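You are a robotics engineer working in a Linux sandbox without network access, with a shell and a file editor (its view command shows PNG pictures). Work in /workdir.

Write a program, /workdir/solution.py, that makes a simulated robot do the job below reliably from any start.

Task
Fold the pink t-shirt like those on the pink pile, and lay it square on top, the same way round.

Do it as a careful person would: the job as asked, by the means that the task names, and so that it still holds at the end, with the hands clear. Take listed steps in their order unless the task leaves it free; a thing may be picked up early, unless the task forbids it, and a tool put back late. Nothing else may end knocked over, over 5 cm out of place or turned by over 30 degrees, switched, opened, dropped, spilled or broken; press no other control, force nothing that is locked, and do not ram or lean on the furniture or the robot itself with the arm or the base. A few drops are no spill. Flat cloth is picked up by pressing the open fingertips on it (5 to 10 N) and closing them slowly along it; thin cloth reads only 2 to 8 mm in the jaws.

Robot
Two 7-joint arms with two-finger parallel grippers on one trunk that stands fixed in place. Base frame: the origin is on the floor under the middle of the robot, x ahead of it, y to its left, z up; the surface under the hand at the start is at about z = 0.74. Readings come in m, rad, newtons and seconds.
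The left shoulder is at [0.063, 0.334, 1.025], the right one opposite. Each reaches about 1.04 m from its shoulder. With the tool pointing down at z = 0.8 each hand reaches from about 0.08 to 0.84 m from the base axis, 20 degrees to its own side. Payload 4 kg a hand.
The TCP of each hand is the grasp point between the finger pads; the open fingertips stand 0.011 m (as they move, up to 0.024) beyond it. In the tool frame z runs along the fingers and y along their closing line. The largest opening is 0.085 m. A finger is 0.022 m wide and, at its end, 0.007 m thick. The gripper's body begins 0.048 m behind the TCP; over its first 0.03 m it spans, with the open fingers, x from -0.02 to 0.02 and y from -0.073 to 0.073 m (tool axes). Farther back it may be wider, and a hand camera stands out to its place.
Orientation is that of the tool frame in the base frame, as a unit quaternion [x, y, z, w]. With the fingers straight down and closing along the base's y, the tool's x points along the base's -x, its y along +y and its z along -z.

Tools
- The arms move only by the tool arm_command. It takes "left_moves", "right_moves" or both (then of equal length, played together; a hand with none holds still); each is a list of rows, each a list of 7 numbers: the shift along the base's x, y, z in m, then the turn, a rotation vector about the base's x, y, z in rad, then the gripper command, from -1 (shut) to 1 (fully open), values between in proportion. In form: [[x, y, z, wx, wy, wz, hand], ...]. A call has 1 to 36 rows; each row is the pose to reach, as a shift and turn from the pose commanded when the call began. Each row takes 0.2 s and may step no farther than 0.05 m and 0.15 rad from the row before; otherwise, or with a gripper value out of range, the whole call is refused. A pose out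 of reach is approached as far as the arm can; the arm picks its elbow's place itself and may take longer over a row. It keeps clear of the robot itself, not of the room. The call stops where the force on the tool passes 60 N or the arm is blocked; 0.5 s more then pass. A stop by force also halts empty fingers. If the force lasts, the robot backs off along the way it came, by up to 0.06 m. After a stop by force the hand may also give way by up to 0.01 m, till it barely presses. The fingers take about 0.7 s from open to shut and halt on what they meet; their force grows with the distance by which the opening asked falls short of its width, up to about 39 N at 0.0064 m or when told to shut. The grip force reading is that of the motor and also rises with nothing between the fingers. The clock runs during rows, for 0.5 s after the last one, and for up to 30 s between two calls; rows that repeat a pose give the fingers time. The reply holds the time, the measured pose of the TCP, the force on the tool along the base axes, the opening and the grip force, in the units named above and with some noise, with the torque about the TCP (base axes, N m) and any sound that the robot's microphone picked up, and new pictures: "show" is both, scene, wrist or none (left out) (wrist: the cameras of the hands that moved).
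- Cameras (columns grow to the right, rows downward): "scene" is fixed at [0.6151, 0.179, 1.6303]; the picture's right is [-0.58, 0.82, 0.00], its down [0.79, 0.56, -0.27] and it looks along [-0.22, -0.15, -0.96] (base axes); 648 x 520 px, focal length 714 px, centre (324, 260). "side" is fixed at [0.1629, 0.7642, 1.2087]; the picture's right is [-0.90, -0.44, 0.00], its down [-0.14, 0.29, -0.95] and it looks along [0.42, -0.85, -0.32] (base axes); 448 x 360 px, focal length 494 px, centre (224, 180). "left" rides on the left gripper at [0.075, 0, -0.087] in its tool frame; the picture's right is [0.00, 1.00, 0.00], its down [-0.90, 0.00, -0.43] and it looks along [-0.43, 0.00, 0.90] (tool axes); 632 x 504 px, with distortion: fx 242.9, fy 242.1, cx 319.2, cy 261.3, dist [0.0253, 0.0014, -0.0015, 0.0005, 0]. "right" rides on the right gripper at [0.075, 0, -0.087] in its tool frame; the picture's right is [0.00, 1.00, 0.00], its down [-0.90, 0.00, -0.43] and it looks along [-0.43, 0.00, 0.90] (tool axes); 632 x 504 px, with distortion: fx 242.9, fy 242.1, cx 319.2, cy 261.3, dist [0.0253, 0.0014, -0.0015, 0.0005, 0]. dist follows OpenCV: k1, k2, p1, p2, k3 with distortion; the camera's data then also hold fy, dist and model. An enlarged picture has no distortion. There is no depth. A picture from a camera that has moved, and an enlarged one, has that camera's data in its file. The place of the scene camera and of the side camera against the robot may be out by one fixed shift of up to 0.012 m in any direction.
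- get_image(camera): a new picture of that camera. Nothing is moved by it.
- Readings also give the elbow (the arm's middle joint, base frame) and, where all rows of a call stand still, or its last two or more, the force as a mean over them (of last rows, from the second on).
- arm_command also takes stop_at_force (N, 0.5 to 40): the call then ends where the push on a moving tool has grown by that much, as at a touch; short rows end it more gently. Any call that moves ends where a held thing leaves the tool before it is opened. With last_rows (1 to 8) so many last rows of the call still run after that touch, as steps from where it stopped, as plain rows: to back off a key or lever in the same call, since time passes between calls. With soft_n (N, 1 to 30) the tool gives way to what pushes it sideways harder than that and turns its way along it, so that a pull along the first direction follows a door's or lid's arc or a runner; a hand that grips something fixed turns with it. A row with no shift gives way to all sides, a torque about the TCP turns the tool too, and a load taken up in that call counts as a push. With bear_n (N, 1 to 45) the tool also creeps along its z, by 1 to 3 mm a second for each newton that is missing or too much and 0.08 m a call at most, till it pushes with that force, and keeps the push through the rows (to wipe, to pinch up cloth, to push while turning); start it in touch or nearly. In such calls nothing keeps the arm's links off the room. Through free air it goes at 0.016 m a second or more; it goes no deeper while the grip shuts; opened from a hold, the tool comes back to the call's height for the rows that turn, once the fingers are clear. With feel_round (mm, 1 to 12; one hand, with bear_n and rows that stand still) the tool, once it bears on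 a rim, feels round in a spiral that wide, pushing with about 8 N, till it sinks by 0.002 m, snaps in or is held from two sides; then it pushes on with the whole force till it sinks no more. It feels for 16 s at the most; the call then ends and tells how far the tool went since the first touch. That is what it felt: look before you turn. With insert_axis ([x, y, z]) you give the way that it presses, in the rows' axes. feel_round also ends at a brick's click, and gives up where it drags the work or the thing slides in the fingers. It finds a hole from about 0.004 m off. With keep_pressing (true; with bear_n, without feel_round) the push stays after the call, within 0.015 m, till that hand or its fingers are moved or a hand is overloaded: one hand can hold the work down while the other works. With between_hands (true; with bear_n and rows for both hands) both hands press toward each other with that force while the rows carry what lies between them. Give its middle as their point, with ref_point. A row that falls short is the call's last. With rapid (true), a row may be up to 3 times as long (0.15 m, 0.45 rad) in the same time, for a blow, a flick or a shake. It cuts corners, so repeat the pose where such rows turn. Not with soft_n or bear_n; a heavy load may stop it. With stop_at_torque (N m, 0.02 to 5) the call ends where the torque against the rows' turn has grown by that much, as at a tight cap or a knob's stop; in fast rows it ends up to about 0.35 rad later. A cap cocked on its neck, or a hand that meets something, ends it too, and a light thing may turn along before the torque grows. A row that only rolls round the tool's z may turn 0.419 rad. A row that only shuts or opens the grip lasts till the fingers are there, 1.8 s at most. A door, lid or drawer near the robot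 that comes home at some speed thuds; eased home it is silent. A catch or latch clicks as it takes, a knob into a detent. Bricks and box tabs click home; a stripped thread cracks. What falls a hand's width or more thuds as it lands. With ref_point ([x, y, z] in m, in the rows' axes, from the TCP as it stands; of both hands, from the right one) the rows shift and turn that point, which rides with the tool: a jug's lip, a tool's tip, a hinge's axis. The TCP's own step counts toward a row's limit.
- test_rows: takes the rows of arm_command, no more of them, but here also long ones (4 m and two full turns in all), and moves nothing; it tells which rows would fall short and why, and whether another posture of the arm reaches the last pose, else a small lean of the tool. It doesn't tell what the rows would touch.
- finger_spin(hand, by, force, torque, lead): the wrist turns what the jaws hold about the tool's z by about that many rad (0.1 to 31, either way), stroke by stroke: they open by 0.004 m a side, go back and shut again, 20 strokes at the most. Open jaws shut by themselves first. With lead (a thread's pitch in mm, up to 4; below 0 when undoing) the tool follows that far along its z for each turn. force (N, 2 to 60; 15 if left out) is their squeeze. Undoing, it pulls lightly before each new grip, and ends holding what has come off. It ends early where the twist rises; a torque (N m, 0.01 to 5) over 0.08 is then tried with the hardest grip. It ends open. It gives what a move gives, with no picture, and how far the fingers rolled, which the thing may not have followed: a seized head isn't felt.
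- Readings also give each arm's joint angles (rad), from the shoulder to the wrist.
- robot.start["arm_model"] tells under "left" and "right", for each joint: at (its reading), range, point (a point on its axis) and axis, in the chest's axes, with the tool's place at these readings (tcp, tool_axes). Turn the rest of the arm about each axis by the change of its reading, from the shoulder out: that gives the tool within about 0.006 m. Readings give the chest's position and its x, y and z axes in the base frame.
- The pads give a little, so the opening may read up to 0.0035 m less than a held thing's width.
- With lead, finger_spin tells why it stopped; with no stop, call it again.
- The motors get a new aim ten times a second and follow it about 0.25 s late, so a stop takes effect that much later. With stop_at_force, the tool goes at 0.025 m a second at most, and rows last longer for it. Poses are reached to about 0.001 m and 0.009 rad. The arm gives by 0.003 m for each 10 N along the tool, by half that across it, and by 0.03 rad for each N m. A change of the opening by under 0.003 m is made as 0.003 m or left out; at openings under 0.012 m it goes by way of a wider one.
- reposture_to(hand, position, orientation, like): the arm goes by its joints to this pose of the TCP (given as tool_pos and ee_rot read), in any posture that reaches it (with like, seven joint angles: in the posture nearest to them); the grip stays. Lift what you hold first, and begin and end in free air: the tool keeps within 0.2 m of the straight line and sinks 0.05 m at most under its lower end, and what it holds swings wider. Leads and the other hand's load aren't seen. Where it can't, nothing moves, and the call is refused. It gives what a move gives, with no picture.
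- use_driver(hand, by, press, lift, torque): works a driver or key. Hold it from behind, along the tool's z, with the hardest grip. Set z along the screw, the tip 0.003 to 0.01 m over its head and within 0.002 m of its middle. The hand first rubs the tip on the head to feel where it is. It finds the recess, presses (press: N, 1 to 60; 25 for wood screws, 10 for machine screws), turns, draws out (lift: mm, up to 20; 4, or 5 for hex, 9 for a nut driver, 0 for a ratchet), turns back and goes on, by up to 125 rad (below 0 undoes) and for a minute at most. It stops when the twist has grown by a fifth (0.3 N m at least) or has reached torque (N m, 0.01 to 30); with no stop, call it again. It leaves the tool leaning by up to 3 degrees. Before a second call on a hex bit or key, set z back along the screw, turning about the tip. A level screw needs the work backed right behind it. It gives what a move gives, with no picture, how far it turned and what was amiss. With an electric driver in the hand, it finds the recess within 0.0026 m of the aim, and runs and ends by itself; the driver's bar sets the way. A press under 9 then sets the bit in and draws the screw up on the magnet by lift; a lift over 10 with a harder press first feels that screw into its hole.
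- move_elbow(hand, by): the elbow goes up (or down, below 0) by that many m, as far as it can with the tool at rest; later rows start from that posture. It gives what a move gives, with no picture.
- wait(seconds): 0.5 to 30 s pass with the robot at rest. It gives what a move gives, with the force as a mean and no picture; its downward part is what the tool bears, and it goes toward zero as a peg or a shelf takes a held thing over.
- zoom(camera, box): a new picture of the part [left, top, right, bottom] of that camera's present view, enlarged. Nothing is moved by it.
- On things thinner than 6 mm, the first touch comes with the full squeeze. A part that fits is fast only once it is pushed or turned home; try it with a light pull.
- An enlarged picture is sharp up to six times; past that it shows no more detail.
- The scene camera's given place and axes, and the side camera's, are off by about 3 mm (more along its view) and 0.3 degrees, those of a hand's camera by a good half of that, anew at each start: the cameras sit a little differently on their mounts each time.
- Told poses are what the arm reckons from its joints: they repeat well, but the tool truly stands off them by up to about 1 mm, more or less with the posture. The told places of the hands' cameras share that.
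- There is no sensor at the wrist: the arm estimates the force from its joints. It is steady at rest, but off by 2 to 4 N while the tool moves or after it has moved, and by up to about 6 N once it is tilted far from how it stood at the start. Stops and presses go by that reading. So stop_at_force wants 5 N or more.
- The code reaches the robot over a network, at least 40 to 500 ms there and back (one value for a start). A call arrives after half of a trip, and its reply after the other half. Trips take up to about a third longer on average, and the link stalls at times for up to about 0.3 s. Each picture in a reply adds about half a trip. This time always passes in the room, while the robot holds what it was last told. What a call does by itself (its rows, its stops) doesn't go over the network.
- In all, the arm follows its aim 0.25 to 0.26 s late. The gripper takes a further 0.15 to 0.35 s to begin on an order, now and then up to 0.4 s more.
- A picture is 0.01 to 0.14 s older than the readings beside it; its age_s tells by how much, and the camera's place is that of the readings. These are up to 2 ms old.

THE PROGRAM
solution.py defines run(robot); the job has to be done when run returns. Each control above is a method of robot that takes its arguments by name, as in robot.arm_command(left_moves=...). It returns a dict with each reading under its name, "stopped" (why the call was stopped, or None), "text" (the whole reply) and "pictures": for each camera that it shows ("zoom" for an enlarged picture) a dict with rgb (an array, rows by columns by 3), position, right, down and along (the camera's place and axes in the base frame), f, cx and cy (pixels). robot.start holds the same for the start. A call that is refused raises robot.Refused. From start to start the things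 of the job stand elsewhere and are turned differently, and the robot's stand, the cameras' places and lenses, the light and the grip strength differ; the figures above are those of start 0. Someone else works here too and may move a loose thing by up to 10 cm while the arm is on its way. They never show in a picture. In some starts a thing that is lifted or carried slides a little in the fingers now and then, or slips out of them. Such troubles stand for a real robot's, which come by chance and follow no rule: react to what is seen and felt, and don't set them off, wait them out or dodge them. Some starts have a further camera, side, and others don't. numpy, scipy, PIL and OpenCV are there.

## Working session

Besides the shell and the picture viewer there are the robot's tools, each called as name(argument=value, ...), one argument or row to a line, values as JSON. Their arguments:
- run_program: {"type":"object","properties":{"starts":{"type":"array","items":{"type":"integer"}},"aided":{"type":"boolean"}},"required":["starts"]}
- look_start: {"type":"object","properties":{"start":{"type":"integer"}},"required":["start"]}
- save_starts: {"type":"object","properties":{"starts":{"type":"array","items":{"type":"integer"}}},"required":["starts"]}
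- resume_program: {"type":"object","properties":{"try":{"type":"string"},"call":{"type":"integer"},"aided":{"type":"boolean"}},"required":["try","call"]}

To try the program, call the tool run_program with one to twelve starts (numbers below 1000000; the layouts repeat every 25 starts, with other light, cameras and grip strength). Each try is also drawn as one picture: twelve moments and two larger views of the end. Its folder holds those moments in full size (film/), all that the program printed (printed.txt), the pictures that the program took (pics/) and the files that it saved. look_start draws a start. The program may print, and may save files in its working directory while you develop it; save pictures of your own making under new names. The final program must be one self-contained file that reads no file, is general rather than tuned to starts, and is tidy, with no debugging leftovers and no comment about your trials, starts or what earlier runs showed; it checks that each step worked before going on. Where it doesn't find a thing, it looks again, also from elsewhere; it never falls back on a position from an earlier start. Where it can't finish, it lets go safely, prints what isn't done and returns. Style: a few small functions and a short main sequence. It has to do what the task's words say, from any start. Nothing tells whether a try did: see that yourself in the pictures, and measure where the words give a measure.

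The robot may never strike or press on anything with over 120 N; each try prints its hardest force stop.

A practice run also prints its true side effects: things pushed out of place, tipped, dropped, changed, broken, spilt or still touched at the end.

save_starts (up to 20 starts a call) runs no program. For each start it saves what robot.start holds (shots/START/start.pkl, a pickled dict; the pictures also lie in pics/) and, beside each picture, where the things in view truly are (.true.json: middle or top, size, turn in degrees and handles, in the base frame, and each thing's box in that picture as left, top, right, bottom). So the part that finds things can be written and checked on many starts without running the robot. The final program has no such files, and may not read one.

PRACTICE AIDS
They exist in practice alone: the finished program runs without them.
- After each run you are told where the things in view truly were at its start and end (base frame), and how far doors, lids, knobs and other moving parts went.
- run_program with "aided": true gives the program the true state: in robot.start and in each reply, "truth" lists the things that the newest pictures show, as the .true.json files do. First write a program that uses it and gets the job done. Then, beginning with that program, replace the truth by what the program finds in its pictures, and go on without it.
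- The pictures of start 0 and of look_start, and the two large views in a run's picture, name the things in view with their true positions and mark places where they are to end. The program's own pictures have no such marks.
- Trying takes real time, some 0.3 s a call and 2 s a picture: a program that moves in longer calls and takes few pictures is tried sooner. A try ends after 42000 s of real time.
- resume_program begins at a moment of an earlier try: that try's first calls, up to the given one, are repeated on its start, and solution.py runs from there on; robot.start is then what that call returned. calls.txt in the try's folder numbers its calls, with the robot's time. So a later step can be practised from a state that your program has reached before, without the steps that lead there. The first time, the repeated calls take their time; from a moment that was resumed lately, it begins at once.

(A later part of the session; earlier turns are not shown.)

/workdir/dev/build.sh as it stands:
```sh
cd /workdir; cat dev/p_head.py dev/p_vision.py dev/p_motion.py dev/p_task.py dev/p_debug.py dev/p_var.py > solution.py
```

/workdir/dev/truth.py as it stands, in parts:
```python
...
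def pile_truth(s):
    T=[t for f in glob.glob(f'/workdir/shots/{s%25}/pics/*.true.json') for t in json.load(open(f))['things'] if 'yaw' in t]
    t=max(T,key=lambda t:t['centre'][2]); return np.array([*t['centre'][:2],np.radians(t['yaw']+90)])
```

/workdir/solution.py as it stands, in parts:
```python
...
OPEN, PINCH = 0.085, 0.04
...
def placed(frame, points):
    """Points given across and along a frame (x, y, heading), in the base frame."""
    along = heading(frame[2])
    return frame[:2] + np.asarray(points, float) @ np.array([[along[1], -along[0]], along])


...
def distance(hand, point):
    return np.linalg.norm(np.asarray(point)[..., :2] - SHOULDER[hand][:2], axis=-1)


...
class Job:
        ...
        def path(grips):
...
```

View /workdir/runs/009_start5/film.png

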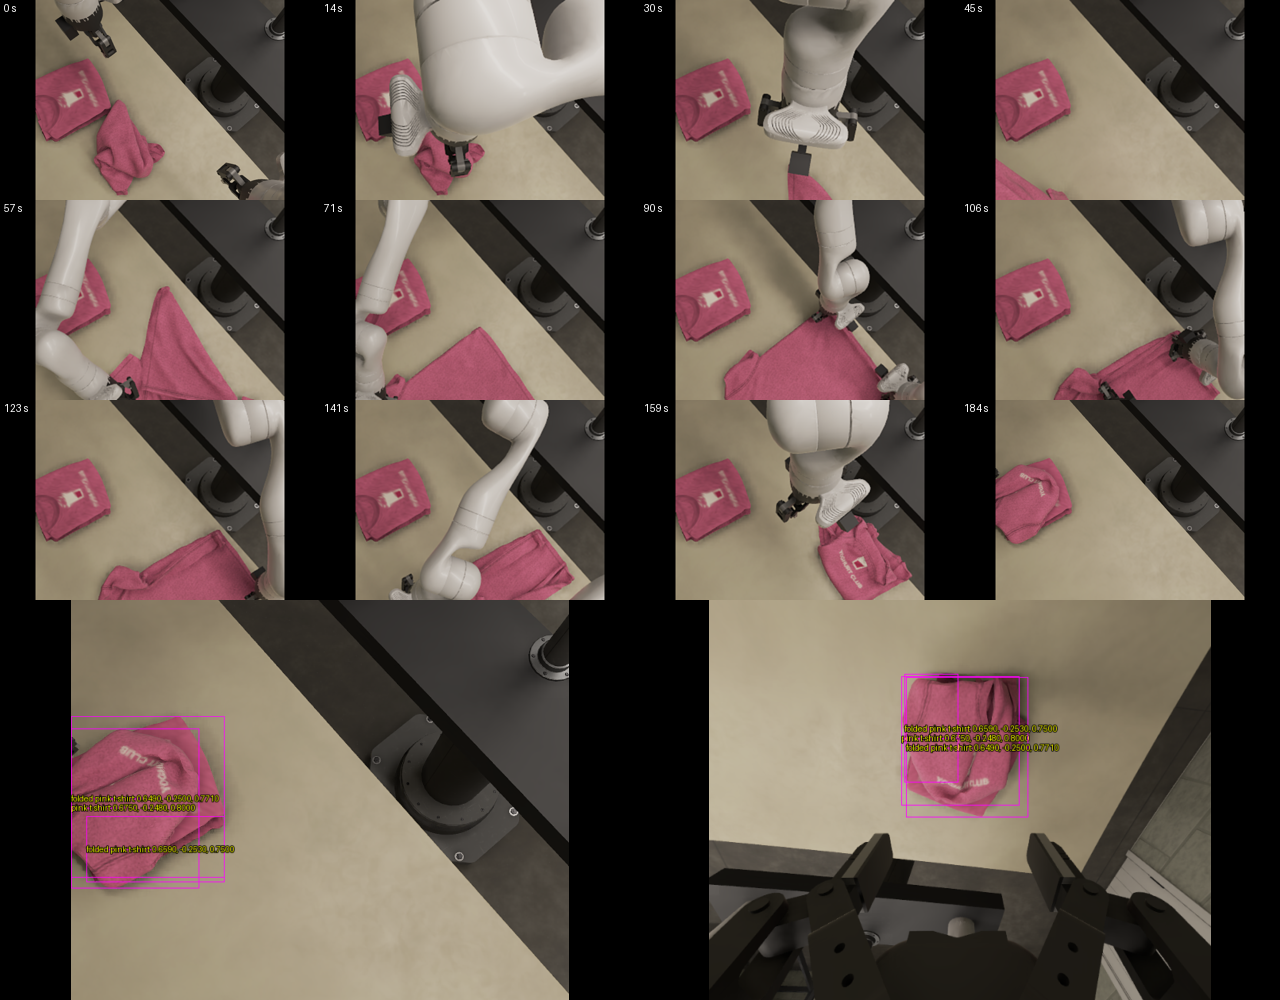

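View /workdir/runs/009_start10/film.png

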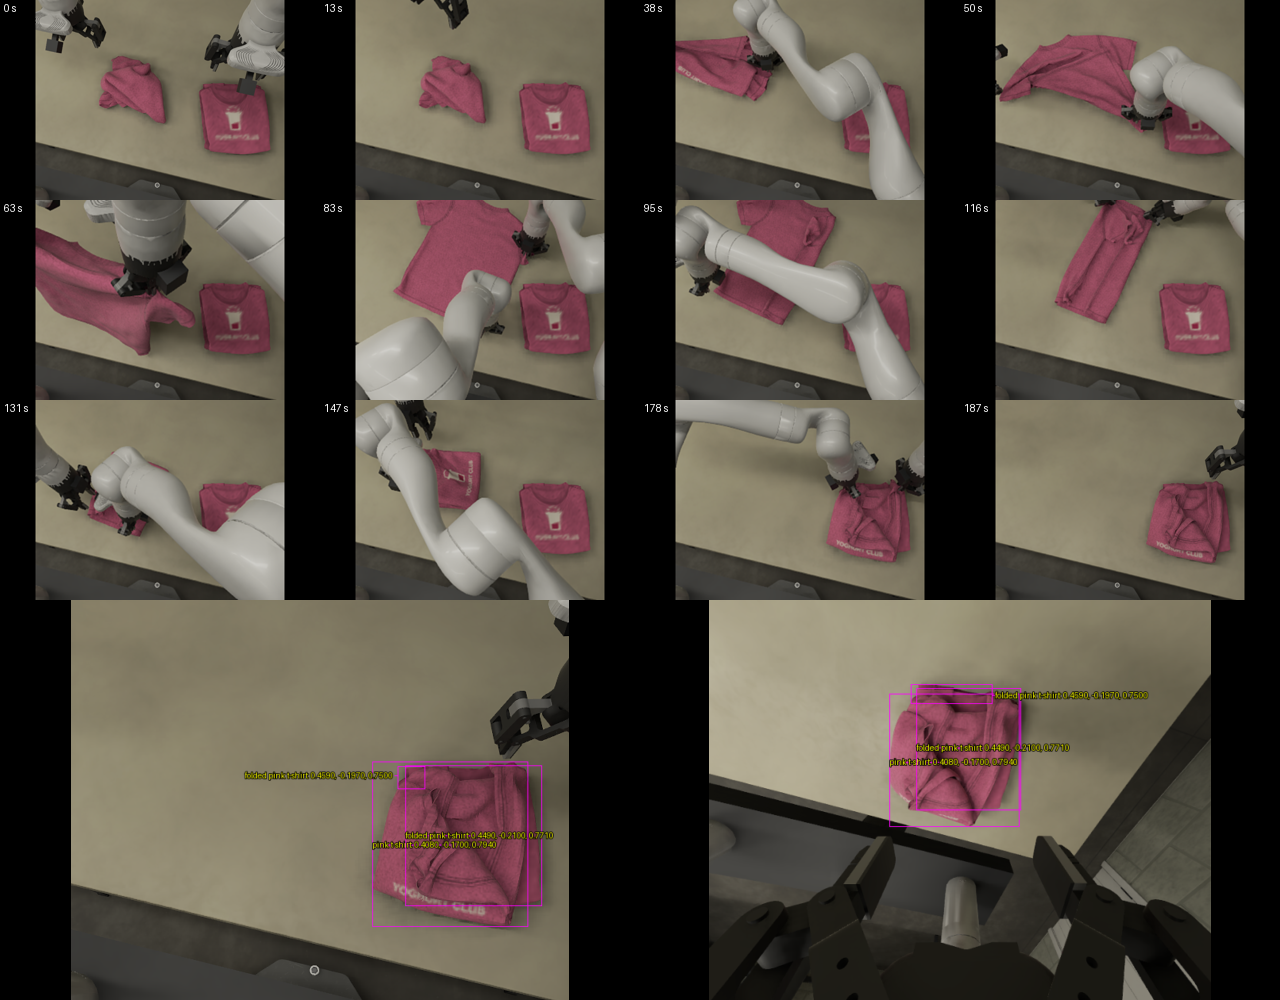

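View /workdir/runs/009_start2/film.png

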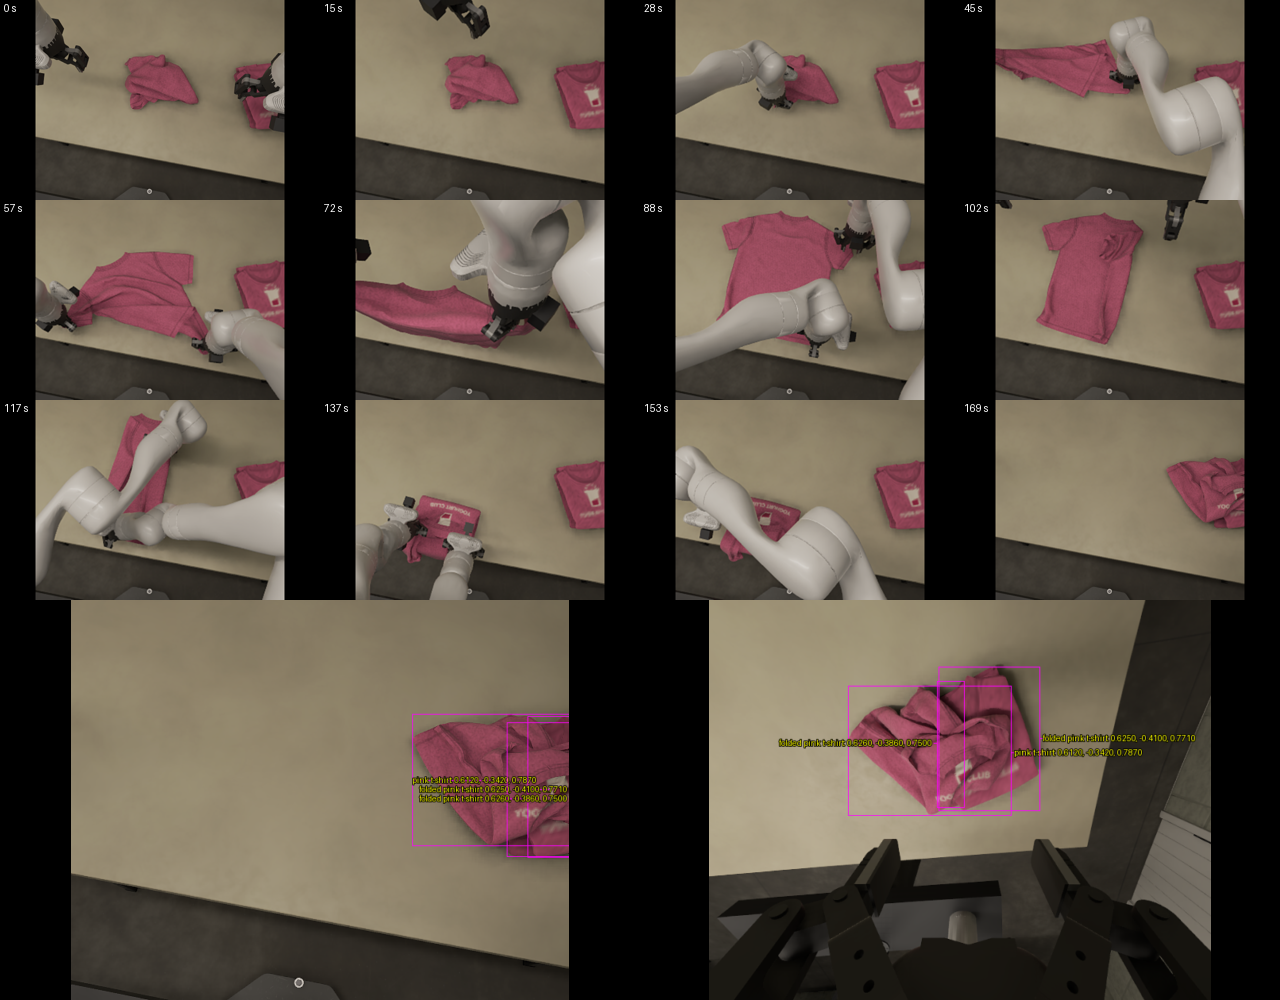

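View /workdir/runs/009_start12/film.png

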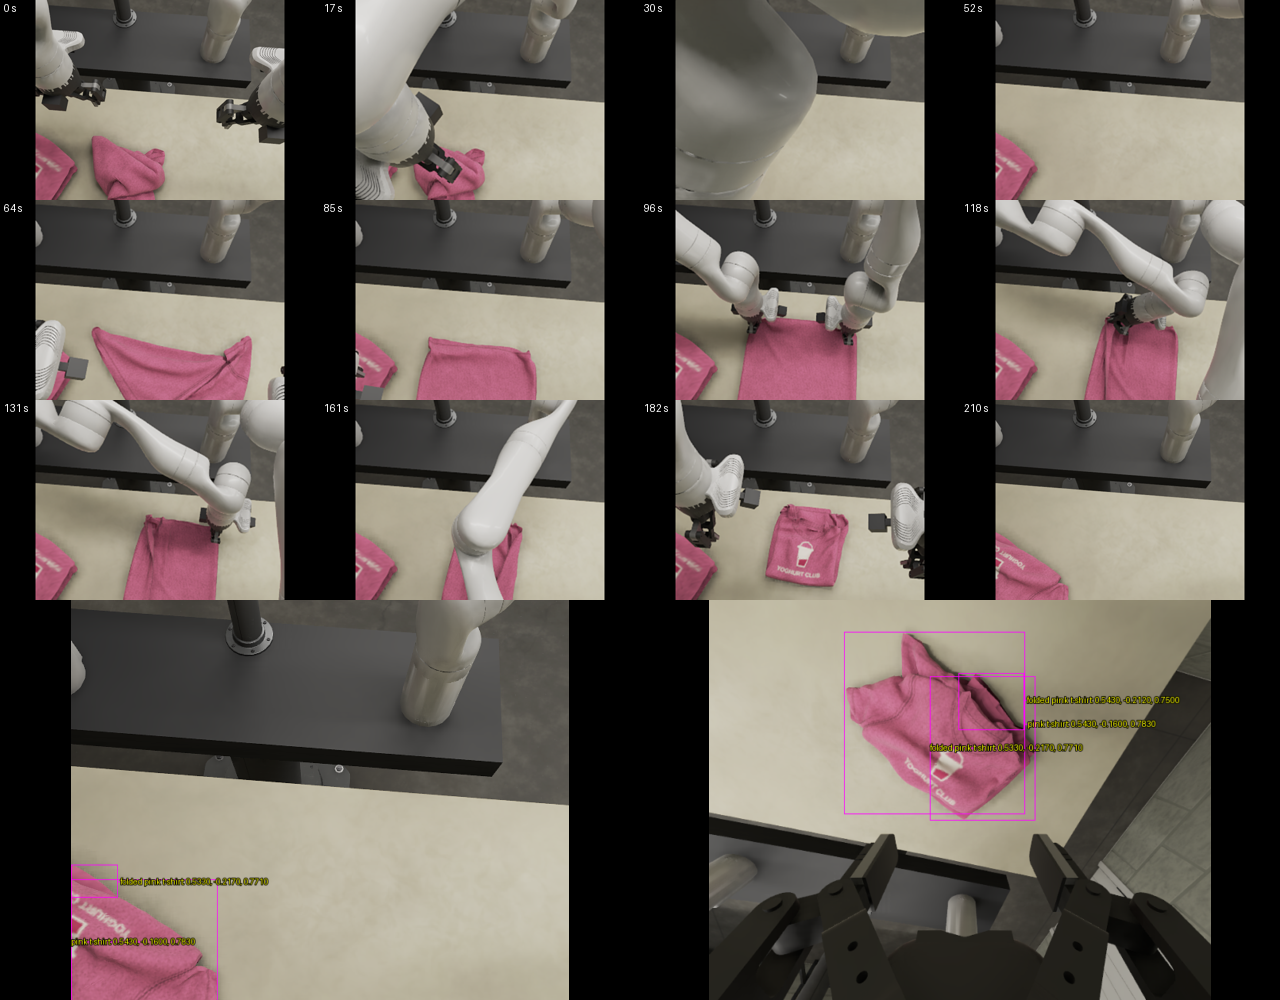

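```bash
cd /workdir && for s in 0 10 12 2; do echo == $s; grep '^#' runs/009_start$s/log.txt | grep -v get_image | tail -22 | grep -B1 -A2 bear_n | sed -e 's/ e\[[^]]*\]//g' | cut -c1-210; done; for s in 0 1 2 5 6 10 12 15 16 24; do grep '^#' runs/009_start$s/log.txt | grep real | tail -1 | cut -c1-30;  grep -c 'STOP\|NOTE' runs/009_start$s/log.txt; grep -h '^state' runs/009_start$s/log.txt | cut -c1-110; done
```

```text
== 0
#80 t=156.7 real=1611 rows=3 | l:[0.4631, 0.2179, 0.7732] F[0.8, 0.1, 2.4] w0.04 q7 -0.834 | r:[0.4496, 0.0624, 0.772] F[-0.7, 1.7, 1.6] w0.0407 q7 0.536 
#81 t=158.7 real=1670 rows=3 bear_n | l:[0.4637, 0.2178, 0.7725] F[0.6, -0.6, 8.1] w0.0053 q7 -0.831 | r:[0.4503, 0.0636, 0.7731] F[0.1, 1.8, 6.8] w0.0053 q7 0.536 
#82 t=163.9 real=2062 rows=21 | l:[0.5297, 0.0768, 0.7798] F[-2.7, -0.3, 1.0] w0.0048 q7 -0.426 | r:[0.3667, 0.0797, 0.7801] F[2.8, 0.7, 3.5] w0.0048 q7 -0.675 
#83 t=165.7 real=2188 rows=1 | l:[0.5314, 0.0767, 0.7796] F[-1.0, -1.1, -0.5] w0.0347 q7 -0.426 | r:[0.3663, 0.0798, 0.78] F[0.1, 0.6, -0.3] w0.0347 q7 -0.679 
--
#90 t=178.8 real=2308 rows=3 | l:[0.3581, 0.0582, 0.7701] F[-1.1, 0.1, 5.3] w0.0405 q7 -0.271 | r:[0.5142, 0.075, 0.774] F[-1.7, 0.6, 1.3] w0.0405 q7 -0.689 
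#91 t=180.6 real=2440 rows=3 bear_n | l:[0.3585, 0.0593, 0.7718] F[0.6, 1.0, 5.6] w0.0071 q7 -0.265 | r:[0.5133, 0.0753, 0.7723] F[-2.2, 0.1, 8.0] w0.0053 q7 -0.688 
#92 t=187.4 real=2822 rows=28 | l:[0.7208, -0.2173, 1.1095] F[1.3, -2.1, -0.1] w0.0069 q7 1.346 | r:[0.7038, -0.3871, 1.1183] F[-0.3, 5.0, 1.6] w0.0053 q7 -1.639 
#93 t=190.1 real=2933 rows=11 | l:[0.4437, -0.1915, 0.8225] F[-0.1, -4.0, 0.5] w0.0069 q7 0.866 | r:[0.4149, -0.359, 0.8156] F[1.3, 3.2, 2.9] w0.0053 q7 -1.417 
== 10
#61 t=116.1 real=1261 rows=3 bear_n | l:[0.8264, 0.1641, 0.7686] F[-0.7, 3.4, 5.5] w0.0028 q7 1.297 | r:[0.7953, 0.0065, 0.7687] F[-3.0, -0.9, 6.5] w0.0032 q7 1.112 
#62 t=120.6 real=1364 rows=17 | l:[0.4075, 0.2357, 0.7794] F[0.1, 1.7, -0.1] w0.0028 q7 1.203 | r:[0.3916, 0.0785, 0.7774] F[0.1, 0.4, 1.5] w0.0032 q7 0.459 
#63 t=122.0 real=1391 rows=1 | l:[0.4085, 0.2361, 0.7794] F[0.0, 1.8, -0.6] w0.0347 q7 1.203 | r:[0.3921, 0.0783, 0.7765] F[-0.5, 1.0, 1.0] w0.0353 q7 0.459 
--
#69 t=132.6 real=1442 rows=3 | l:[0.3784, 0.2443, 0.7724] F[-1.4, 0.3, 1.6] w0.0399 q7 -1.047 | r:[0.3497, 0.0903, 0.7693] F[0.1, -1.0, 0.9] w0.0399 q7 0.405 
#70 t=138.6 real=1602 rows=3 bear_n | l:[0.3796, 0.2434, 0.7702] F[1.0, 1.4, 7.2] w0.0035 q7 -1.044 | r:[0.3502, 0.0916, 0.7692] F[0.3, 0.6, 7.3] w0.0063 q7 0.41 
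#71 t=144.3 real=1868 rows=22 | l:[0.5872, 0.2536, 0.7794] F[2.1, 1.9, 0.3] w0.0032 q7 -0.176 | r:[0.4227, 0.25, 0.7796] F[0.6, -0.3, -0.9] w0.0038 q7 -0.86 
#72 t=145.7 real=1956 rows=1 | l:[0.5872, 0.254, 0.7798] F[1.8, 1.4, 0.0] w0.0353 q7 -0.175 | r:[0.4227, 0.2503, 0.7787] F[0.5, 0.6, -0.6] w0.0353 q7 -0.86 
--
#79 t=161.1 real=2093 rows=3 | l:[0.4086, 0.2423, 0.7717] F[0.0, 1.5, 0.2] w0.0399 q7 -3.058 | r:[0.5752, 0.2766, 0.7735] F[0.3, 0.2, 0.7] w0.0399 q7 -0.553 
#80 t=167.1 real=2478 rows=3 bear_n | l:[0.4129, 0.2418, 0.7711] F[0.5, 0.4, 8.5] w0.0046 q7 -3.068 | r:[0.579, 0.281, 0.7685] F[-0.8, 0.0, 7.6] w0.0035 q7 -0.541 
#81 t=174.2 real=2871 rows=26 | l:[0.2435, -0.1709, 1.0903] F[-0.2, -2.1, -0.9] w0.0038 q7 -0.749 | r:[0.302, -0.3329, 1.0849] F[-0.5, 0.3, -1.5] w0.0035 q7 -1.023 
#82 t=177.7 real=3032 rows=11 | l:[0.5064, -0.1078, 0.8184] F[-0.5, -0.5, 0.9] w0.0038 q7 -0.501 | r:[0.5533, -0.2684, 0.8191] F[-0.3, -1.1, 0.3] w0.0035 q7 -1.457 
== 12
#70 t=161.3 real=1549 rows=3 | l:[0.7468, 0.2418, 0.7673] F[-0.1, -0.9, 1.1] w0.0403 q7 -1.236 | r:[0.738, 0.0784, 0.772] F[0.4, 0.3, 1.1] w0.0403 q7 1.162 
#71 t=165.0 real=1626 rows=3 bear_n | l:[0.7477, 0.2419, 0.7667] F[0.3, -0.8, 7.1] w0.0041 q7 -1.227 | r:[0.7396, 0.0832, 0.7701] F[-3.6, -1.2, 7.0] w0.0035 q7 1.162 
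#72 t=171.5 real=1940 rows=16 | l:[0.3657, 0.2779, 0.787] F[3.5, 1.0, 1.2] w0.0035 q7 -1.038 | r:[0.3371, 0.1221, 0.7803] F[0.8, 3.1, 2.8] w0.0032 q7 0.724 
#73 t=173.2 real=2053 rows=1 | l:[0.3662, 0.278, 0.7872] F[3.2, 1.6, 0.6] w0.0348 q7 -1.038 | r:[0.3372, 0.1222, 0.7802] F[1.3, 3.3, 1.4] w0.0351 q7 0.724 
--
#81 t=190.2 real=2237 rows=3 | r:[0.4123, 0.2889, 0.7712] F[0.5, 1.3, 1.7] w0.0403 q7 2.073 
#82 t=192.3 real=2358 rows=3 bear_n | r:[0.4132, 0.2895, 0.7719] F[-0.9, -0.4, 6.6] w0.0064 q7 2.075 
#83 t=200.4 real=2747 rows=36 | r:[0.6134, -0.0431, 1.0689] F[-0.5, 0.9, 0.1] w0.0055 q7 -0.536 
#84 t=201.7 real=2782 rows=2 | r:[0.6207, -0.0545, 1.0735] F[-1.0, 0.6, -1.3] w0.0055 q7 -0.656 
== 2
#52 t=110.3 real=1098 rows=3 | l:[0.737, 0.3156, 0.7674] F[0.1, 0.7, 1.1] w0.0405 q7 0.11 | r:[0.401, 0.2334, 0.7719] F[1.5, 1.3, 0.3] w0.0408 q7 0.387 
#53 t=112.4 real=1131 rows=3 bear_n | l:[0.738, 0.3145, 0.7661] F[-1.1, 0.6, 6.9] w0.0024 q7 0.11 | r:[0.4015, 0.2345, 0.7665] F[1.1, -1.0, 5.9] w0.0019 q7 0.386 
#54 t=116.8 real=1215 rows=13 | l:[0.7089, 0.0366, 0.776] F[1.0, 1.2, 1.6] w0.0024 q7 -0.525 | r:[0.3931, 0.1419, 0.7747] F[1.7, 0.8, 0.1] w0.0019 q7 0.656 
#55 t=118.3 real=1242 rows=1 | l:[0.7089, 0.0369, 0.7755] F[1.0, 1.2, 2.4] w0.0351 q7 -0.525 | r:[0.3933, 0.1429, 0.7748] F[0.2, 0.5, -0.2] w0.0351 q7 0.656 
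--
#61 t=129.3 real=1288 rows=3 | l:[0.8232, 0.1416, 0.7736] F[0.7, 0.1, 1.4] w0.0405 q7 -0.422 | r:[0.8043, -0.0304, 0.7691] F[-1.0, 1.2, 0.0] w0.0405 q7 -0.705 
#62 t=131.8 real=1339 rows=3 bear_n | l:[0.8252, 0.1404, 0.7698] F[-0.1, -0.8, 6.0] w0.0032 q7 -0.419 | r:[0.8084, -0.0274, 0.7677] F[-3.1, 2.6, 6.7] w0.0032 q7 -0.702 
#63 t=136.5 real=1478 rows=16 | l:[0.3993, 0.1796, 0.7863] F[2.5, -0.7, 2.7] w0.0032 q7 -1.372 | r:[0.3792, 0.0068, 0.7818] F[-0.6, 2.4, 0.1] w0.0032 q7 -1.531 
#64 t=138.8 real=1532 rows=1 | l:[0.3999, 0.1795, 0.7854] F[0.8, 1.4, 2.0] w0.0351 q7 -1.372 | r:[0.3792, 0.0065, 0.7816] F[-0.3, 1.3, 0.3] w0.0351 q7 -1.531 
--
#72 t=154.1 real=1591 rows=3 | r:[0.4146, 0.1938, 0.7724] F[-0.4, -0.2, 4.5] w0.0408 q7 1.934 
#73 t=156.2 real=1637 rows=3 bear_n | r:[0.4152, 0.194, 0.7735] F[0.0, -0.3, 7.4] w0.0027 q7 1.932 
#74 t=164.1 real=2050 rows=36 | r:[0.642, -0.4707, 0.8162] F[-0.4, 1.4, 1.3] w0.0024 q7 0.728 
#75 t=166.4 real=2192 rows=1 | r:[0.6418, -0.4702, 0.8158] F[1.2, 0.6, 0.8] w0.0351 q7 0.726 
#96 t=196.9 real=3026 rows=10 
0
state [0.589, -0.013, -0.952] 0.013 [0.952, 0.0] [0.68, 0.0] [0.118, 0.0] [0.0, 0.0] False
state [0.658, 0.24, 0.769] 0.008 [1.0, 1.0] [0.613, 1.0] [0.0, 0.603] [0.0, 0.366] False
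state [0.959, 0.113, -0.01] 0.006 [1.0, 1.0] [0.88, 0.973] [1.0, 1.0] [1.0, 1.0] False
state [0.841, 0.12, 0.007] 0.006 [1.0, 1.0] [0.867, 0.973] [1.0, 1.0] [1.0, 1.0] False
#127 t=256.5 real=3582 rows=6 
1
state [0.363, -0.159, -1.42] 0.013 [0.881, 0.024] [0.707, 0.0] [0.132, 0.0] [0.0, 0.0] False
state [0.633, 0.183, 0.702] 0.009 [1.0, 1.0] [0.587, 1.0] [0.0, 0.647] [0.0, 0.195] False
state [0.872, 0.031, 0.041] 0.007 [1.0, 1.0] [0.347, 0.613] [0.926, 0.985] [0.756, 1.0] False
state [0.736, -0.005, -0.049] 0.008 [0.786, 0.286] [0.813, 0.373] [0.897, 0.971] [1.0, 1.0] False
state [0.633, -0.116, -0.716] 0.009 [1.0, 1.0] [1.0, 0.733] [0.544, 0.088] [0.244, 0.0] False
state [0.876, 0.011, -0.004] 0.008 [1.0, 1.0] [0.88, 0.267] [1.0, 1.0] [1.0, 1.0] False
state [0.742, 0.027, 0.026] 0.007 [1.0, 1.0] [0.973, 0.547] [0.985, 1.0] [1.0, 1.0] False
#77 t=168.9 real=2257 rows=3 r
0
state [0.539, -0.156, -1.117] 0.013 [0.929, 0.0] [0.693, 0.0] [0.118, 0.0] [0.0, 0.0] False
state [0.649, 0.192, 0.707] 0.008 [1.0, 1.0] [0.587, 1.0] [0.0, 0.912] [0.0, 0.22] False
state [0.87, 0.078, -0.001] 0.008 [1.0, 1.0] [0.347, 0.68] [1.0, 1.0] [1.0, 1.0] False
state [0.87, 0.078, -0.001] 0.008 [1.0, 1.0] [0.347, 0.68] [1.0, 1.0] [1.0, 1.0] False
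#87 t=184.1 real=2866 rows=9 r
0
state [0.244, -0.076, -3.142] 0.013 [0.0, 0.0] [0.0, 0.0] [0.0, 0.721] [0.0, 0.854] False
state [0.637, 0.317, 0.732] 0.009 [1.0, 1.0] [0.44, 1.0] [0.0, 0.868] [0.0, 0.0] False
state [0.965, 0.144, -0.085] 0.007 [1.0, 1.0] [0.733, 0.2] [1.0, 1.0] [1.0, 1.0] False
state [0.853, 0.159, -0.055] 0.007 [1.0, 0.976] [0.92, 0.267] [1.0, 0.941] [1.0, 1.0] False
#90 t=209.7 real=2865 rows=7 r
1
state [0.444, -0.149, -0.937] 0.013 [0.905, 0.0] [0.707, 0.0] [0.132, 0.0] [0.0, 0.0] False
state [0.649, 0.193, 0.755] 0.008 [1.0, 1.0] [0.6, 0.987] [0.0, 0.706] [0.0, 0.415] False
state [0.863, 0.003, -0.023] 0.009 [1.0, 1.0] [0.68, 0.467] [0.985, 1.0] [1.0, 1.0] False
state [0.741, 0.001, -0.037] 0.008 [1.0, 1.0] [0.96, 0.6] [0.941, 0.676] [0.756, 1.0] False
#85 t=184.2 real=3114 rows=8 r
0
state [0.371, -0.01, -1.434] 0.013 [0.905, 0.0] [0.733, 0.0] [0.118, 0.0] [0.0, 0.0] False
state [0.617, 0.327, 0.712] 0.009 [1.0, 1.0] [0.427, 1.0] [0.0, 0.868] [0.0, 0.0] False
state [0.847, 0.068, -0.233] 0.008 [1.0, 1.0] [0.64, 0.373] [1.0, 1.0] [1.0, 1.0] False
state [0.847, 0.068, -0.233] 0.008 [1.0, 1.0] [0.64, 0.373] [1.0, 1.0] [1.0, 1.0] False
#88 t=209.7 real=2967 rows=4 r
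0
state [0.39, -0.051, -1.504] 0.013 [0.905, 0.0] [0.707, 0.0] [0.118, 0.0] [0.0, 0.0] False
state [0.631, 0.369, 0.75] 0.009 [1.0, 1.0] [0.533, 1.0] [0.0, 0.779] [0.0, 0.22] False
state [0.881, 0.156, -0.059] 0.007 [1.0, 0.762] [0.96, 0.293] [0.941, 1.0] [0.927, 1.0] False
state [0.802, 0.173, -0.021] 0.006 [1.0, 1.0] [0.947, 0.36] [0.985, 1.0] [0.976, 1.0] False
#75 t=147.9 real=1551 rows=10 
0
state [0.411, -0.097, -1.546] 0.013 [0.952, 0.0] [0.667, 0.0] [0.103, 0.0] [0.0, 0.0] False
state [0.657, 0.239, 0.751] 0.008 [1.0, 1.0] [0.613, 1.0] [0.0, 0.559] [0.0, 0.268] False
state [0.966, 0.037, -0.02] 0.006 [1.0, 1.0] [0.68, 0.947] [1.0, 1.0] [1.0, 1.0] False
state [0.846, 0.03, -0.044] 0.005 [1.0, 1.0] [0.88, 0.973] [1.0, 0.941] [1.0, 1.0] False
#76 t=186.8 real=1975 rows=9 r
0
state [0.485, -0.116, -0.849] 0.013 [0.929, 0.0] [0.707, 0.0] [0.118, 0.0] [0.0, 0.0] False
state [0.648, 0.198, 0.758] 0.008 [1.0, 1.0] [0.653, 1.0] [0.0, 0.618] [0.0, 0.341] False
state [0.868, 0.092, -0.01] 0.008 [1.0, 1.0] [0.733, 0.44] [1.0, 1.0] [1.0, 1.0] False
state [0.753, 0.094, -0.005] 0.008 [1.0, 1.0] [0.827, 0.533] [1.0, 0.956] [1.0, 1.0] False
#113 t=243.1 real=3231 rows=9 
0
state [0.489, -0.094, -1.63] 0.013 [0.905, 0.0] [0.667, 0.0] [0.118, 0.0] [0.0, 0.0] False
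state [0.703, 0.195, 0.733] 0.009 [1.0, 1.0] [0.56, 1.0] [0.0, 0.588] [0.0, 0.293] False
state [0.97, 0.055, -0.029] 0.007 [1.0, 1.0] [0.453, 0.973] [1.0, 1.0] [1.0, 1.0] False
state [0.89, 0.036, -0.075] 0.007 [1.0, 0.976] [0.987, 0.973] [0.956, 1.0] [0.634, 1.0] False
state [0.98, 0.071, 0.017] 0.008 [1.0, 1.0] [0.427, 0.88] [1.0, 1.0] [1.0, 1.0] False
state [0.887, 0.07, 0.012] 0.008 [1.0, 1.0] [0.573, 0.973] [0.912, 1.0] [0.341, 1.0] False
state [0.988, 0.056, -0.0] 0.007 [1.0, 1.0] [0.707, 0.973] [1.0, 1.0] [1.0, 1.0] False
state [0.903, 0.054, -0.008] 0.007 [1.0, 1.0] [0.867, 0.933] [1.0, 1.0] [1.0, 1.0] False
```

```bash
cd /workdir
grep -n "def fold_side" -A16 dev/old_task_008.py; grep -n "def fold_half" -A10 dev/old_task_008.py; cat dev/truth.py dev/mock.py dev/mk.sh; cat > dev/t7.py <<'EOF'
import sys; sys.path.insert(0,'/workdir'); sys.path.insert(0,'/workdir/dev')
from solution import *
from truth import *
for s in range(25):
    p=pile_truth(s); p=np.array(p,float)
    far=placed(p,(-0.08,0.15)); near=placed(p,(-0.08,-0.11))
    print(s,np.round(p,2),'left far %.2f near %.2f'%(distance('left',far),distance('left',near)),'right far %.2f near %.2f'%(distance('right',placed(p,(0.08,0.15))),distance('right',placed(p,(0.08,-0.11)))))
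EOF
python3 dev/t7.py
```

```text
294:    def fold_side(self, frame, side, width):
295-        out = placed(frame, (side, 0)) - frame[:2]
296-        along = heading(frame[2])
297-        cuff = farthest(self.shirt, placed(frame, (side * 0.25, -0.16)), out, 0.13)
298-        sleeve = edge_near(self.shirt, cuff - 0.025 * along, out)
299-        hem = edge_near(self.shirt, placed(frame, (side * 0.125, -LENGTH)), -along)
300-        corner = edge_near(self.shirt, hem + 0.04 * out + 0.022 * along, out)
301-        log('side', side, within(frame, [cuff, sleeve, hem, corner]))
302-        self.fold([sleeve, corner], placed(frame, (side * width, 0)), -out, 2)
303-        self.look(placed(frame, (0, -LENGTH / 2)))
304-
305-    def fold_half(self, frame):
306-        along = heading(frame[2])
307-        if V['half'] == 'collar':
308-            edges = [edge_near(self.shirt, placed(frame, (side * 0.085, -0.02)), along) for side in (-1, 1)]
309-            self.fold(edges, placed(frame, (0, -LENGTH / 2)), -along, 6)
310-            self.look(placed(frame, (0, -0.75 * LENGTH)), 0.35, TABLE + 0.012)
305:    def fold_half(self, frame):
306-        along = heading(frame[2])
307-        if V['half'] == 'collar':
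308-            edges = [edge_near(self.shirt, placed(frame, (side * 0.085, -0.02)), along) for side in (-1, 1)]
309-            self.fold(edges, placed(frame, (0, -LENGTH / 2)), -along, 6)
310-            self.look(placed(frame, (0, -0.75 * LENGTH)), 0.35, TABLE + 0.012)
311-        else:
312-            edges = [edge_near(self.shirt, placed(frame, (side * 0.085, -LENGTH)), -along) for side in (-1, 1)]
313-            self.fold(edges, placed(frame, (0, -LENGTH / 2 - 0.004)), along, 6)
314-            self.look(placed(frame, (0, -0.25 * LENGTH)), 0.35, TABLE + 0.012)
315-
import json,glob,numpy as np
def pile_truth(s):
    T=[t for f in glob.glob(f'/workdir/shots/{s%25}/pics/*.true.json') for t in json.load(open(f))['things'] if 'yaw' in t]
    t=max(T,key=lambda t:t['centre'][2]); return np.array([*t['centre'][:2],np.radians(t['yaw']+90)])
"""Kinematic stand-in with drawn pictures: catches coding errors, unreachable poses and near collisions."""
import pickle, numpy as np, json, glob, cv2, sys, time
from scipy.spatial.transform import Rotation as Rot
sys.path.insert(0, '/workdir'); import solution as M
PINK = (220, 110, 160)
class Mock:
    class Refused(Exception): pass
    def __init__(s, n):
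        s.start = pickle.load(open(f'/workdir/shots/{n}/start.pkl', 'rb'))
        T = [t for f in glob.glob(f'/workdir/shots/{n}/pics/*.true.json') for t in json.load(open(f))['things']]
        p = ([t for t in T if 'yaw' in t] + [dict(centre=[.66, -.53], yaw=-90)])[0]; s.pile = np.array([*p['centre'][:2], np.radians(p['yaw'] + 90)])
        s.st = dict(s.start); pics = [s.start['pictures'][h] for h in M.HANDS]
        c = M.cells_of(M.find_table(pics)); x0, y1 = c[:, 0].min(), c[:, 1].max()
        s.table = M.polygon(np.array([(x0, y1), (x0 + .8, y1), (x0 + .8, y1 - 1.3), (x0, y1 - 1.3)]))
        h = [t for t in T if 'own_corners' in t][0]; c, sl = np.array(h['centre'][:2]), np.array(h['own_corners'][2][:2])
        s.shirt = (np.linalg.norm(np.moveaxis(np.indices(M.GRID), 0, -1) * M.CELL + M.ORIGIN - c, axis=2) < 0.08) | M.polygon(M.placed(np.array([*sl, M.angle(sl - c)]), [(-.02, 0), (.02, 0), (.02, -.12), (-.02, -.12)]))
        s.print = s.shirt & False
        s.shut = {h: False for h in M.HANDS}; s.stage = 0; s.worst = (1, 1); s.grab = {}; s.npic = 0
    def tip(s, h): return np.array(s.st[h + '_tool_pos']) + M.TIP * Rot.from_quat(s.st[h + '_ee_rot']).apply([0, 0, 1])
    def pose(s, p, R, w):
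        z = R.apply([0, 0, 1]); l = M.unit(z[:2]) * np.arccos(np.clip(-z[2], -1, 1))
        yaw = M.angle((Rot.from_rotvec([-l[1], l[0], 0]) * R).apply([1, 0, 0]))
        return np.r_[p + M.TIP * z, yaw, l, w]
    def arm_command(s, **kw):
        s.st = dict(s.st); k = 3 if kw.get('rapid') else 1; track = {}; s.st['stopped'] = None
        n = len(kw.get('left_moves') or kw.get('right_moves')); assert 1 <= n <= 36
        if 'stop_at_force' in kw and len(kw) > 2:
            n = n // 2 + 1; s.st['stopped'] = 'force'
        for h in M.HANDS:
            rows = (kw.get(h + '_moves') or [[0] * 6 + [-1 if s.shut[h] else s.st[h + '_grip_width'] / 0.0425 - 1]] * n)[:n]
            p0, r0 = np.array(s.st[h + '_tool_pos']), Rot.from_quat(s.st[h + '_ee_rot']); prev = np.zeros(7); track[h] = []
            q = list(s.st[h + '_joint angles']); last = s.pose(p0, r0, 0)
            for r in map(np.array, rows):
                assert np.linalg.norm(r[:3] - prev[:3]) <= 0.05 * k + 1e-9, 'step'
                assert (Rot.from_rotvec(r[3:6]) * Rot.from_rotvec(prev[3:6]).inv()).magnitude() <= 0.15 * k, 'turn'
                prev = r; R = Rot.from_rotvec(r[3:6]) * r0; P = s.pose(p0 + r[:3], R, (r[6] + 1) * 0.0425)
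                q[6] -= M.SIDE[h] * M.wrap(P[3] - M.azimuth(h, P) - last[3] + M.azimuth(h, last)); last = P
                if abs(q[6]) > 2.75: print('   !! q7', h, round(q[6], 2))
                track[h].append(M.arm_shape(h, P))
            s.st[h + '_tool_pos'] = list(p0 + r[:3]); s.st[h + '_ee_rot'] = list(R.as_quat()); s.st[h + '_grip_width'] = max(0.004, (r[6] + 1) * 0.0425)
            s.st[h + '_joint angles'] = q; s.st[h + '_elbow'] = track[h][-1][1][0, M.ELBOW, :3]
            if r[6] < -0.99 and not s.shut[h]: s.grab[h] = s.tip(h)[:2]
            track[h + 'open'] = s.shut[h] and r[6] > -0.99; s.shut[h] = r[6] < -0.99
        slack = min(t[0][0] for h in M.HANDS for t in track[h]); gap = min(M.gaps_between(a[1], b[1])[0, 0] for a, b in zip(track['left'], track['right']))
        if slack < -0.005 or gap < 0.01: print('   !! stage', s.stage, 't', round(s.st['clock'], 1), 'slack', round(slack, 3), 'gap', round(gap, 3), np.round(s.tip('left'), 2), np.round(s.tip('right'), 2))
        if track['leftopen'] or track['rightopen']: s.released([h for h in M.HANDS if track[h + 'open']])
        s.st['clock'] += n * 0.2 + 0.8; s.before = getattr(s, 'now', None); s.now = (s.tip('left') + s.tip('right'))[:2] / 2
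        if n > 3 and not s.st['stopped']: s.came = M.unit(s.now - s.before) if s.before is not None else None
        return s.st
    def released(s, hands):
        s.stage += 1; L, R = s.tip('left')[:2], s.tip('right')[:2]; mid = (L + R) / 2
        if s.stage == 1:
            f = np.array([0, 0, 0.0]); a, b = np.array([-0.255, -0.14]), np.array([0.15, -0.46])
            f[2] = M.angle(L - R) - M.angle(M.placed(f, a) - M.placed(f, b)); f[:2] = L - M.placed(f, a)
            s.shirt = M.polygon(M.placed(f, M.OUTLINE[4:-1]))
        elif s.stage == 2:
            s.shirt = M.polygon(M.placed(s.flat, M.OUTLINE + (0, s.pull)))
            s.stage += not s.pull
        elif s.stage == 3:
            s.shirt = M.polygon(M.placed(s.flat, M.OUTLINE))
        elif s.stage >= 7:
            if len(hands) == 2:
                g = (s.grab['left'] + s.grab['right']) / 2; f0 = np.array([*g, M.angle(s.grab['left'] - s.grab['right'])]); f1 = np.array([*mid, M.angle(L - R)])
                s.shirt = M.polygon(M.placed(f1, M.within(f0, M.contour(s.shirt))))
        elif len(hands) == 2 or s.stage <= 6:
            g = np.mean([s.grab[h] for h in hands], axis=0); c = (g + mid) / 2; way = M.unit(mid - g)
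            P = M.cells_of(s.shirt); d = (P - c) @ way; P = P - 2 * np.minimum(d, 0)[:, None] * way
            m = np.zeros(M.GRID, bool); m[tuple(np.round(M.to_cell(P)).astype(int).T)] = True; s.shirt = M.ndimage.binary_closing(m, iterations=2)
    def get_image(s, camera):
        R = Rot.from_quat(s.st[camera + '_ee_rot']); p = dict(s.start['pictures'][camera]); p['dist'] = np.zeros(5)
        p['position'] = np.array(s.st[camera + '_tool_pos']) + R.apply([0.075, 0, -0.087])
        p['right'], p['down'], p['along'] = R.apply([[0, 1, 0], [-0.903, 0, -0.429], [-0.429, 0, 0.903]])
        v, u = np.indices((504, 632)); ray = ((u - p['cx']) / p['f'])[..., None] * p['right'] + ((v - p['cy']) / p['fy'])[..., None] * p['down'] + p['along']
        at = lambda z: (p['position'] + ray * ((z - p['position'][2]) / np.minimum(ray[..., 2], -1e-3))[..., None])[..., :2]
        rgb = np.full((504, 632, 3), 60, np.uint8); P = at(0.745); L = lambda m, P: M.lookup(m.astype(float), P) > 0.5
        rgb[L(s.table, P)] = (170, 150, 120); shirt = s.shirt
        held = [h for h in M.HANDS if s.shut[h]]
        if s.stage == 0 and held:
            t = s.tip(held[0])[:2]; w = M.TRAIL
            shirt = M.polygon(M.placed(np.array([*t, w]), np.array([(0, 0), (.06, -.3), (0, -.43), (-.06, -.3)])))
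        rgb[L(shirt & ~s.print, P)] = PINK; rgb[L(s.print, P)] = 240; Q = M.within(s.pile, at(0.781))
        rgb[(abs(Q) < M.FOLDED / 2).all(axis=2)] = PINK
        rgb[((abs(Q - (0, -0.07)) < (0.06, 0.015)).all(axis=2) | (abs(Q - (0, -0.02)) < (0.02, 0.02)).all(axis=2))] = 240
        s.npic += 1
        return {**s.st, 'pictures': {camera: {**p, 'rgb': rgb}}}
_plan = M.Job.plan_flat
def plan(job, *a):
    r = _plan(job, *a); job.arms.robot.r.flat = r[0]; job.arms.robot.r.pull = a[-1]; return r
M.Job.plan_flat = plan
if __name__ == '__main__':
    for n in sys.argv[1:]:
        t = time.time(); m = Mock(int(n)); print('== start', n); M.run(m); print('   pile err', np.round(m.pile[:2] - m.tip('right')[:2], 2), 'clock', round(m.st['clock']), 'stage', m.stage, 'pics', m.npic, 'cpu', round(time.time() - t))
cd /workdir; sh dev/build.sh; mkdir -p tmp/a tmp/b; rm -f tmp/a/log.txt tmp/b/log.txt
(cd tmp/a; python3 ../../dev/mock.py $1 > ../m1.txt 2>&1) & (cd tmp/b; python3 ../../dev/mock.py $2 > ../m2.txt 2>&1); wait; cat tmp/m1.txt tmp/m2.txt
0 [ 0.54 -0.29 -0.09] left far 0.84 near 0.65 right far 0.62 near 0.36
1 [ 0.43 -0.41  0.37] left far 0.78 near 0.74 right far 0.54 near 0.35
2 [ 0.61 -0.38  0.37] left far 0.89 near 0.80 right far 0.72 near 0.50
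3 [ 0.44 -0.47 -0.02] left far 0.90 near 0.77 right far 0.57 near 0.34
4 [ 0.62 -0.76  0.17] left far 1.21 near 1.12 right far 0.86 near 0.70
5 [ 0.65 -0.25 -0.21] left far 0.93 near 0.70 right far 0.72 near 0.47
6 [ 0.53 -0.4  -0.26] left far 0.94 near 0.73 right far 0.62 near 0.36
7 [ 0.45 -0.21 -0.28] left far 0.75 near 0.53 right far 0.51 near 0.27
8 [ 0.64 -0.35 -0.12] left far 0.96 near 0.76 right far 0.72 near 0.46
9 [ 0.5  -0.33  0.16] left far 0.80 near 0.68 right far 0.60 near 0.35
10 [ 0.45 -0.21  0.24] left far 0.67 near 0.56 right far 0.56 near 0.30
11 [ 0.5  -0.19 -0.21] left far 0.77 near 0.55 right far 0.57 near 0.32
12 [ 0.54 -0.2  -0.49] left far 0.84 near 0.59 right far 0.57 near 0.36
13 [ 0.53 -0.26 -0.16] left far 0.83 near 0.62 right far 0.61 near 0.35
14 [ 0.58 -0.22 -0.3 ] left far 0.86 near 0.62 right far 0.64 near 0.39
15 [ 0.57 -0.34 -0.52] left far 0.96 near 0.71 right far 0.62 near 0.37
16 [ 0.53 -0.36  0.37] left far 0.81 near 0.74 right far 0.64 near 0.42
17 [ 0.5  -0.29  0.42] left far 0.73 near 0.67 right far 0.61 near 0.38Traceback (most recent call last):
  File "/workdir/dev/t7.py", line 5, in <module>
    p=pile_truth(s); p=np.array(p,float)
  File "/workdir/dev/truth.py", line 4, in pile_truth
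    t=max(T,key=lambda t:t['centre'][2]); return np.array([*t['centre'][:2],np.radians(t['yaw']+90)])
ValueError: max() iterable argument is empty
```

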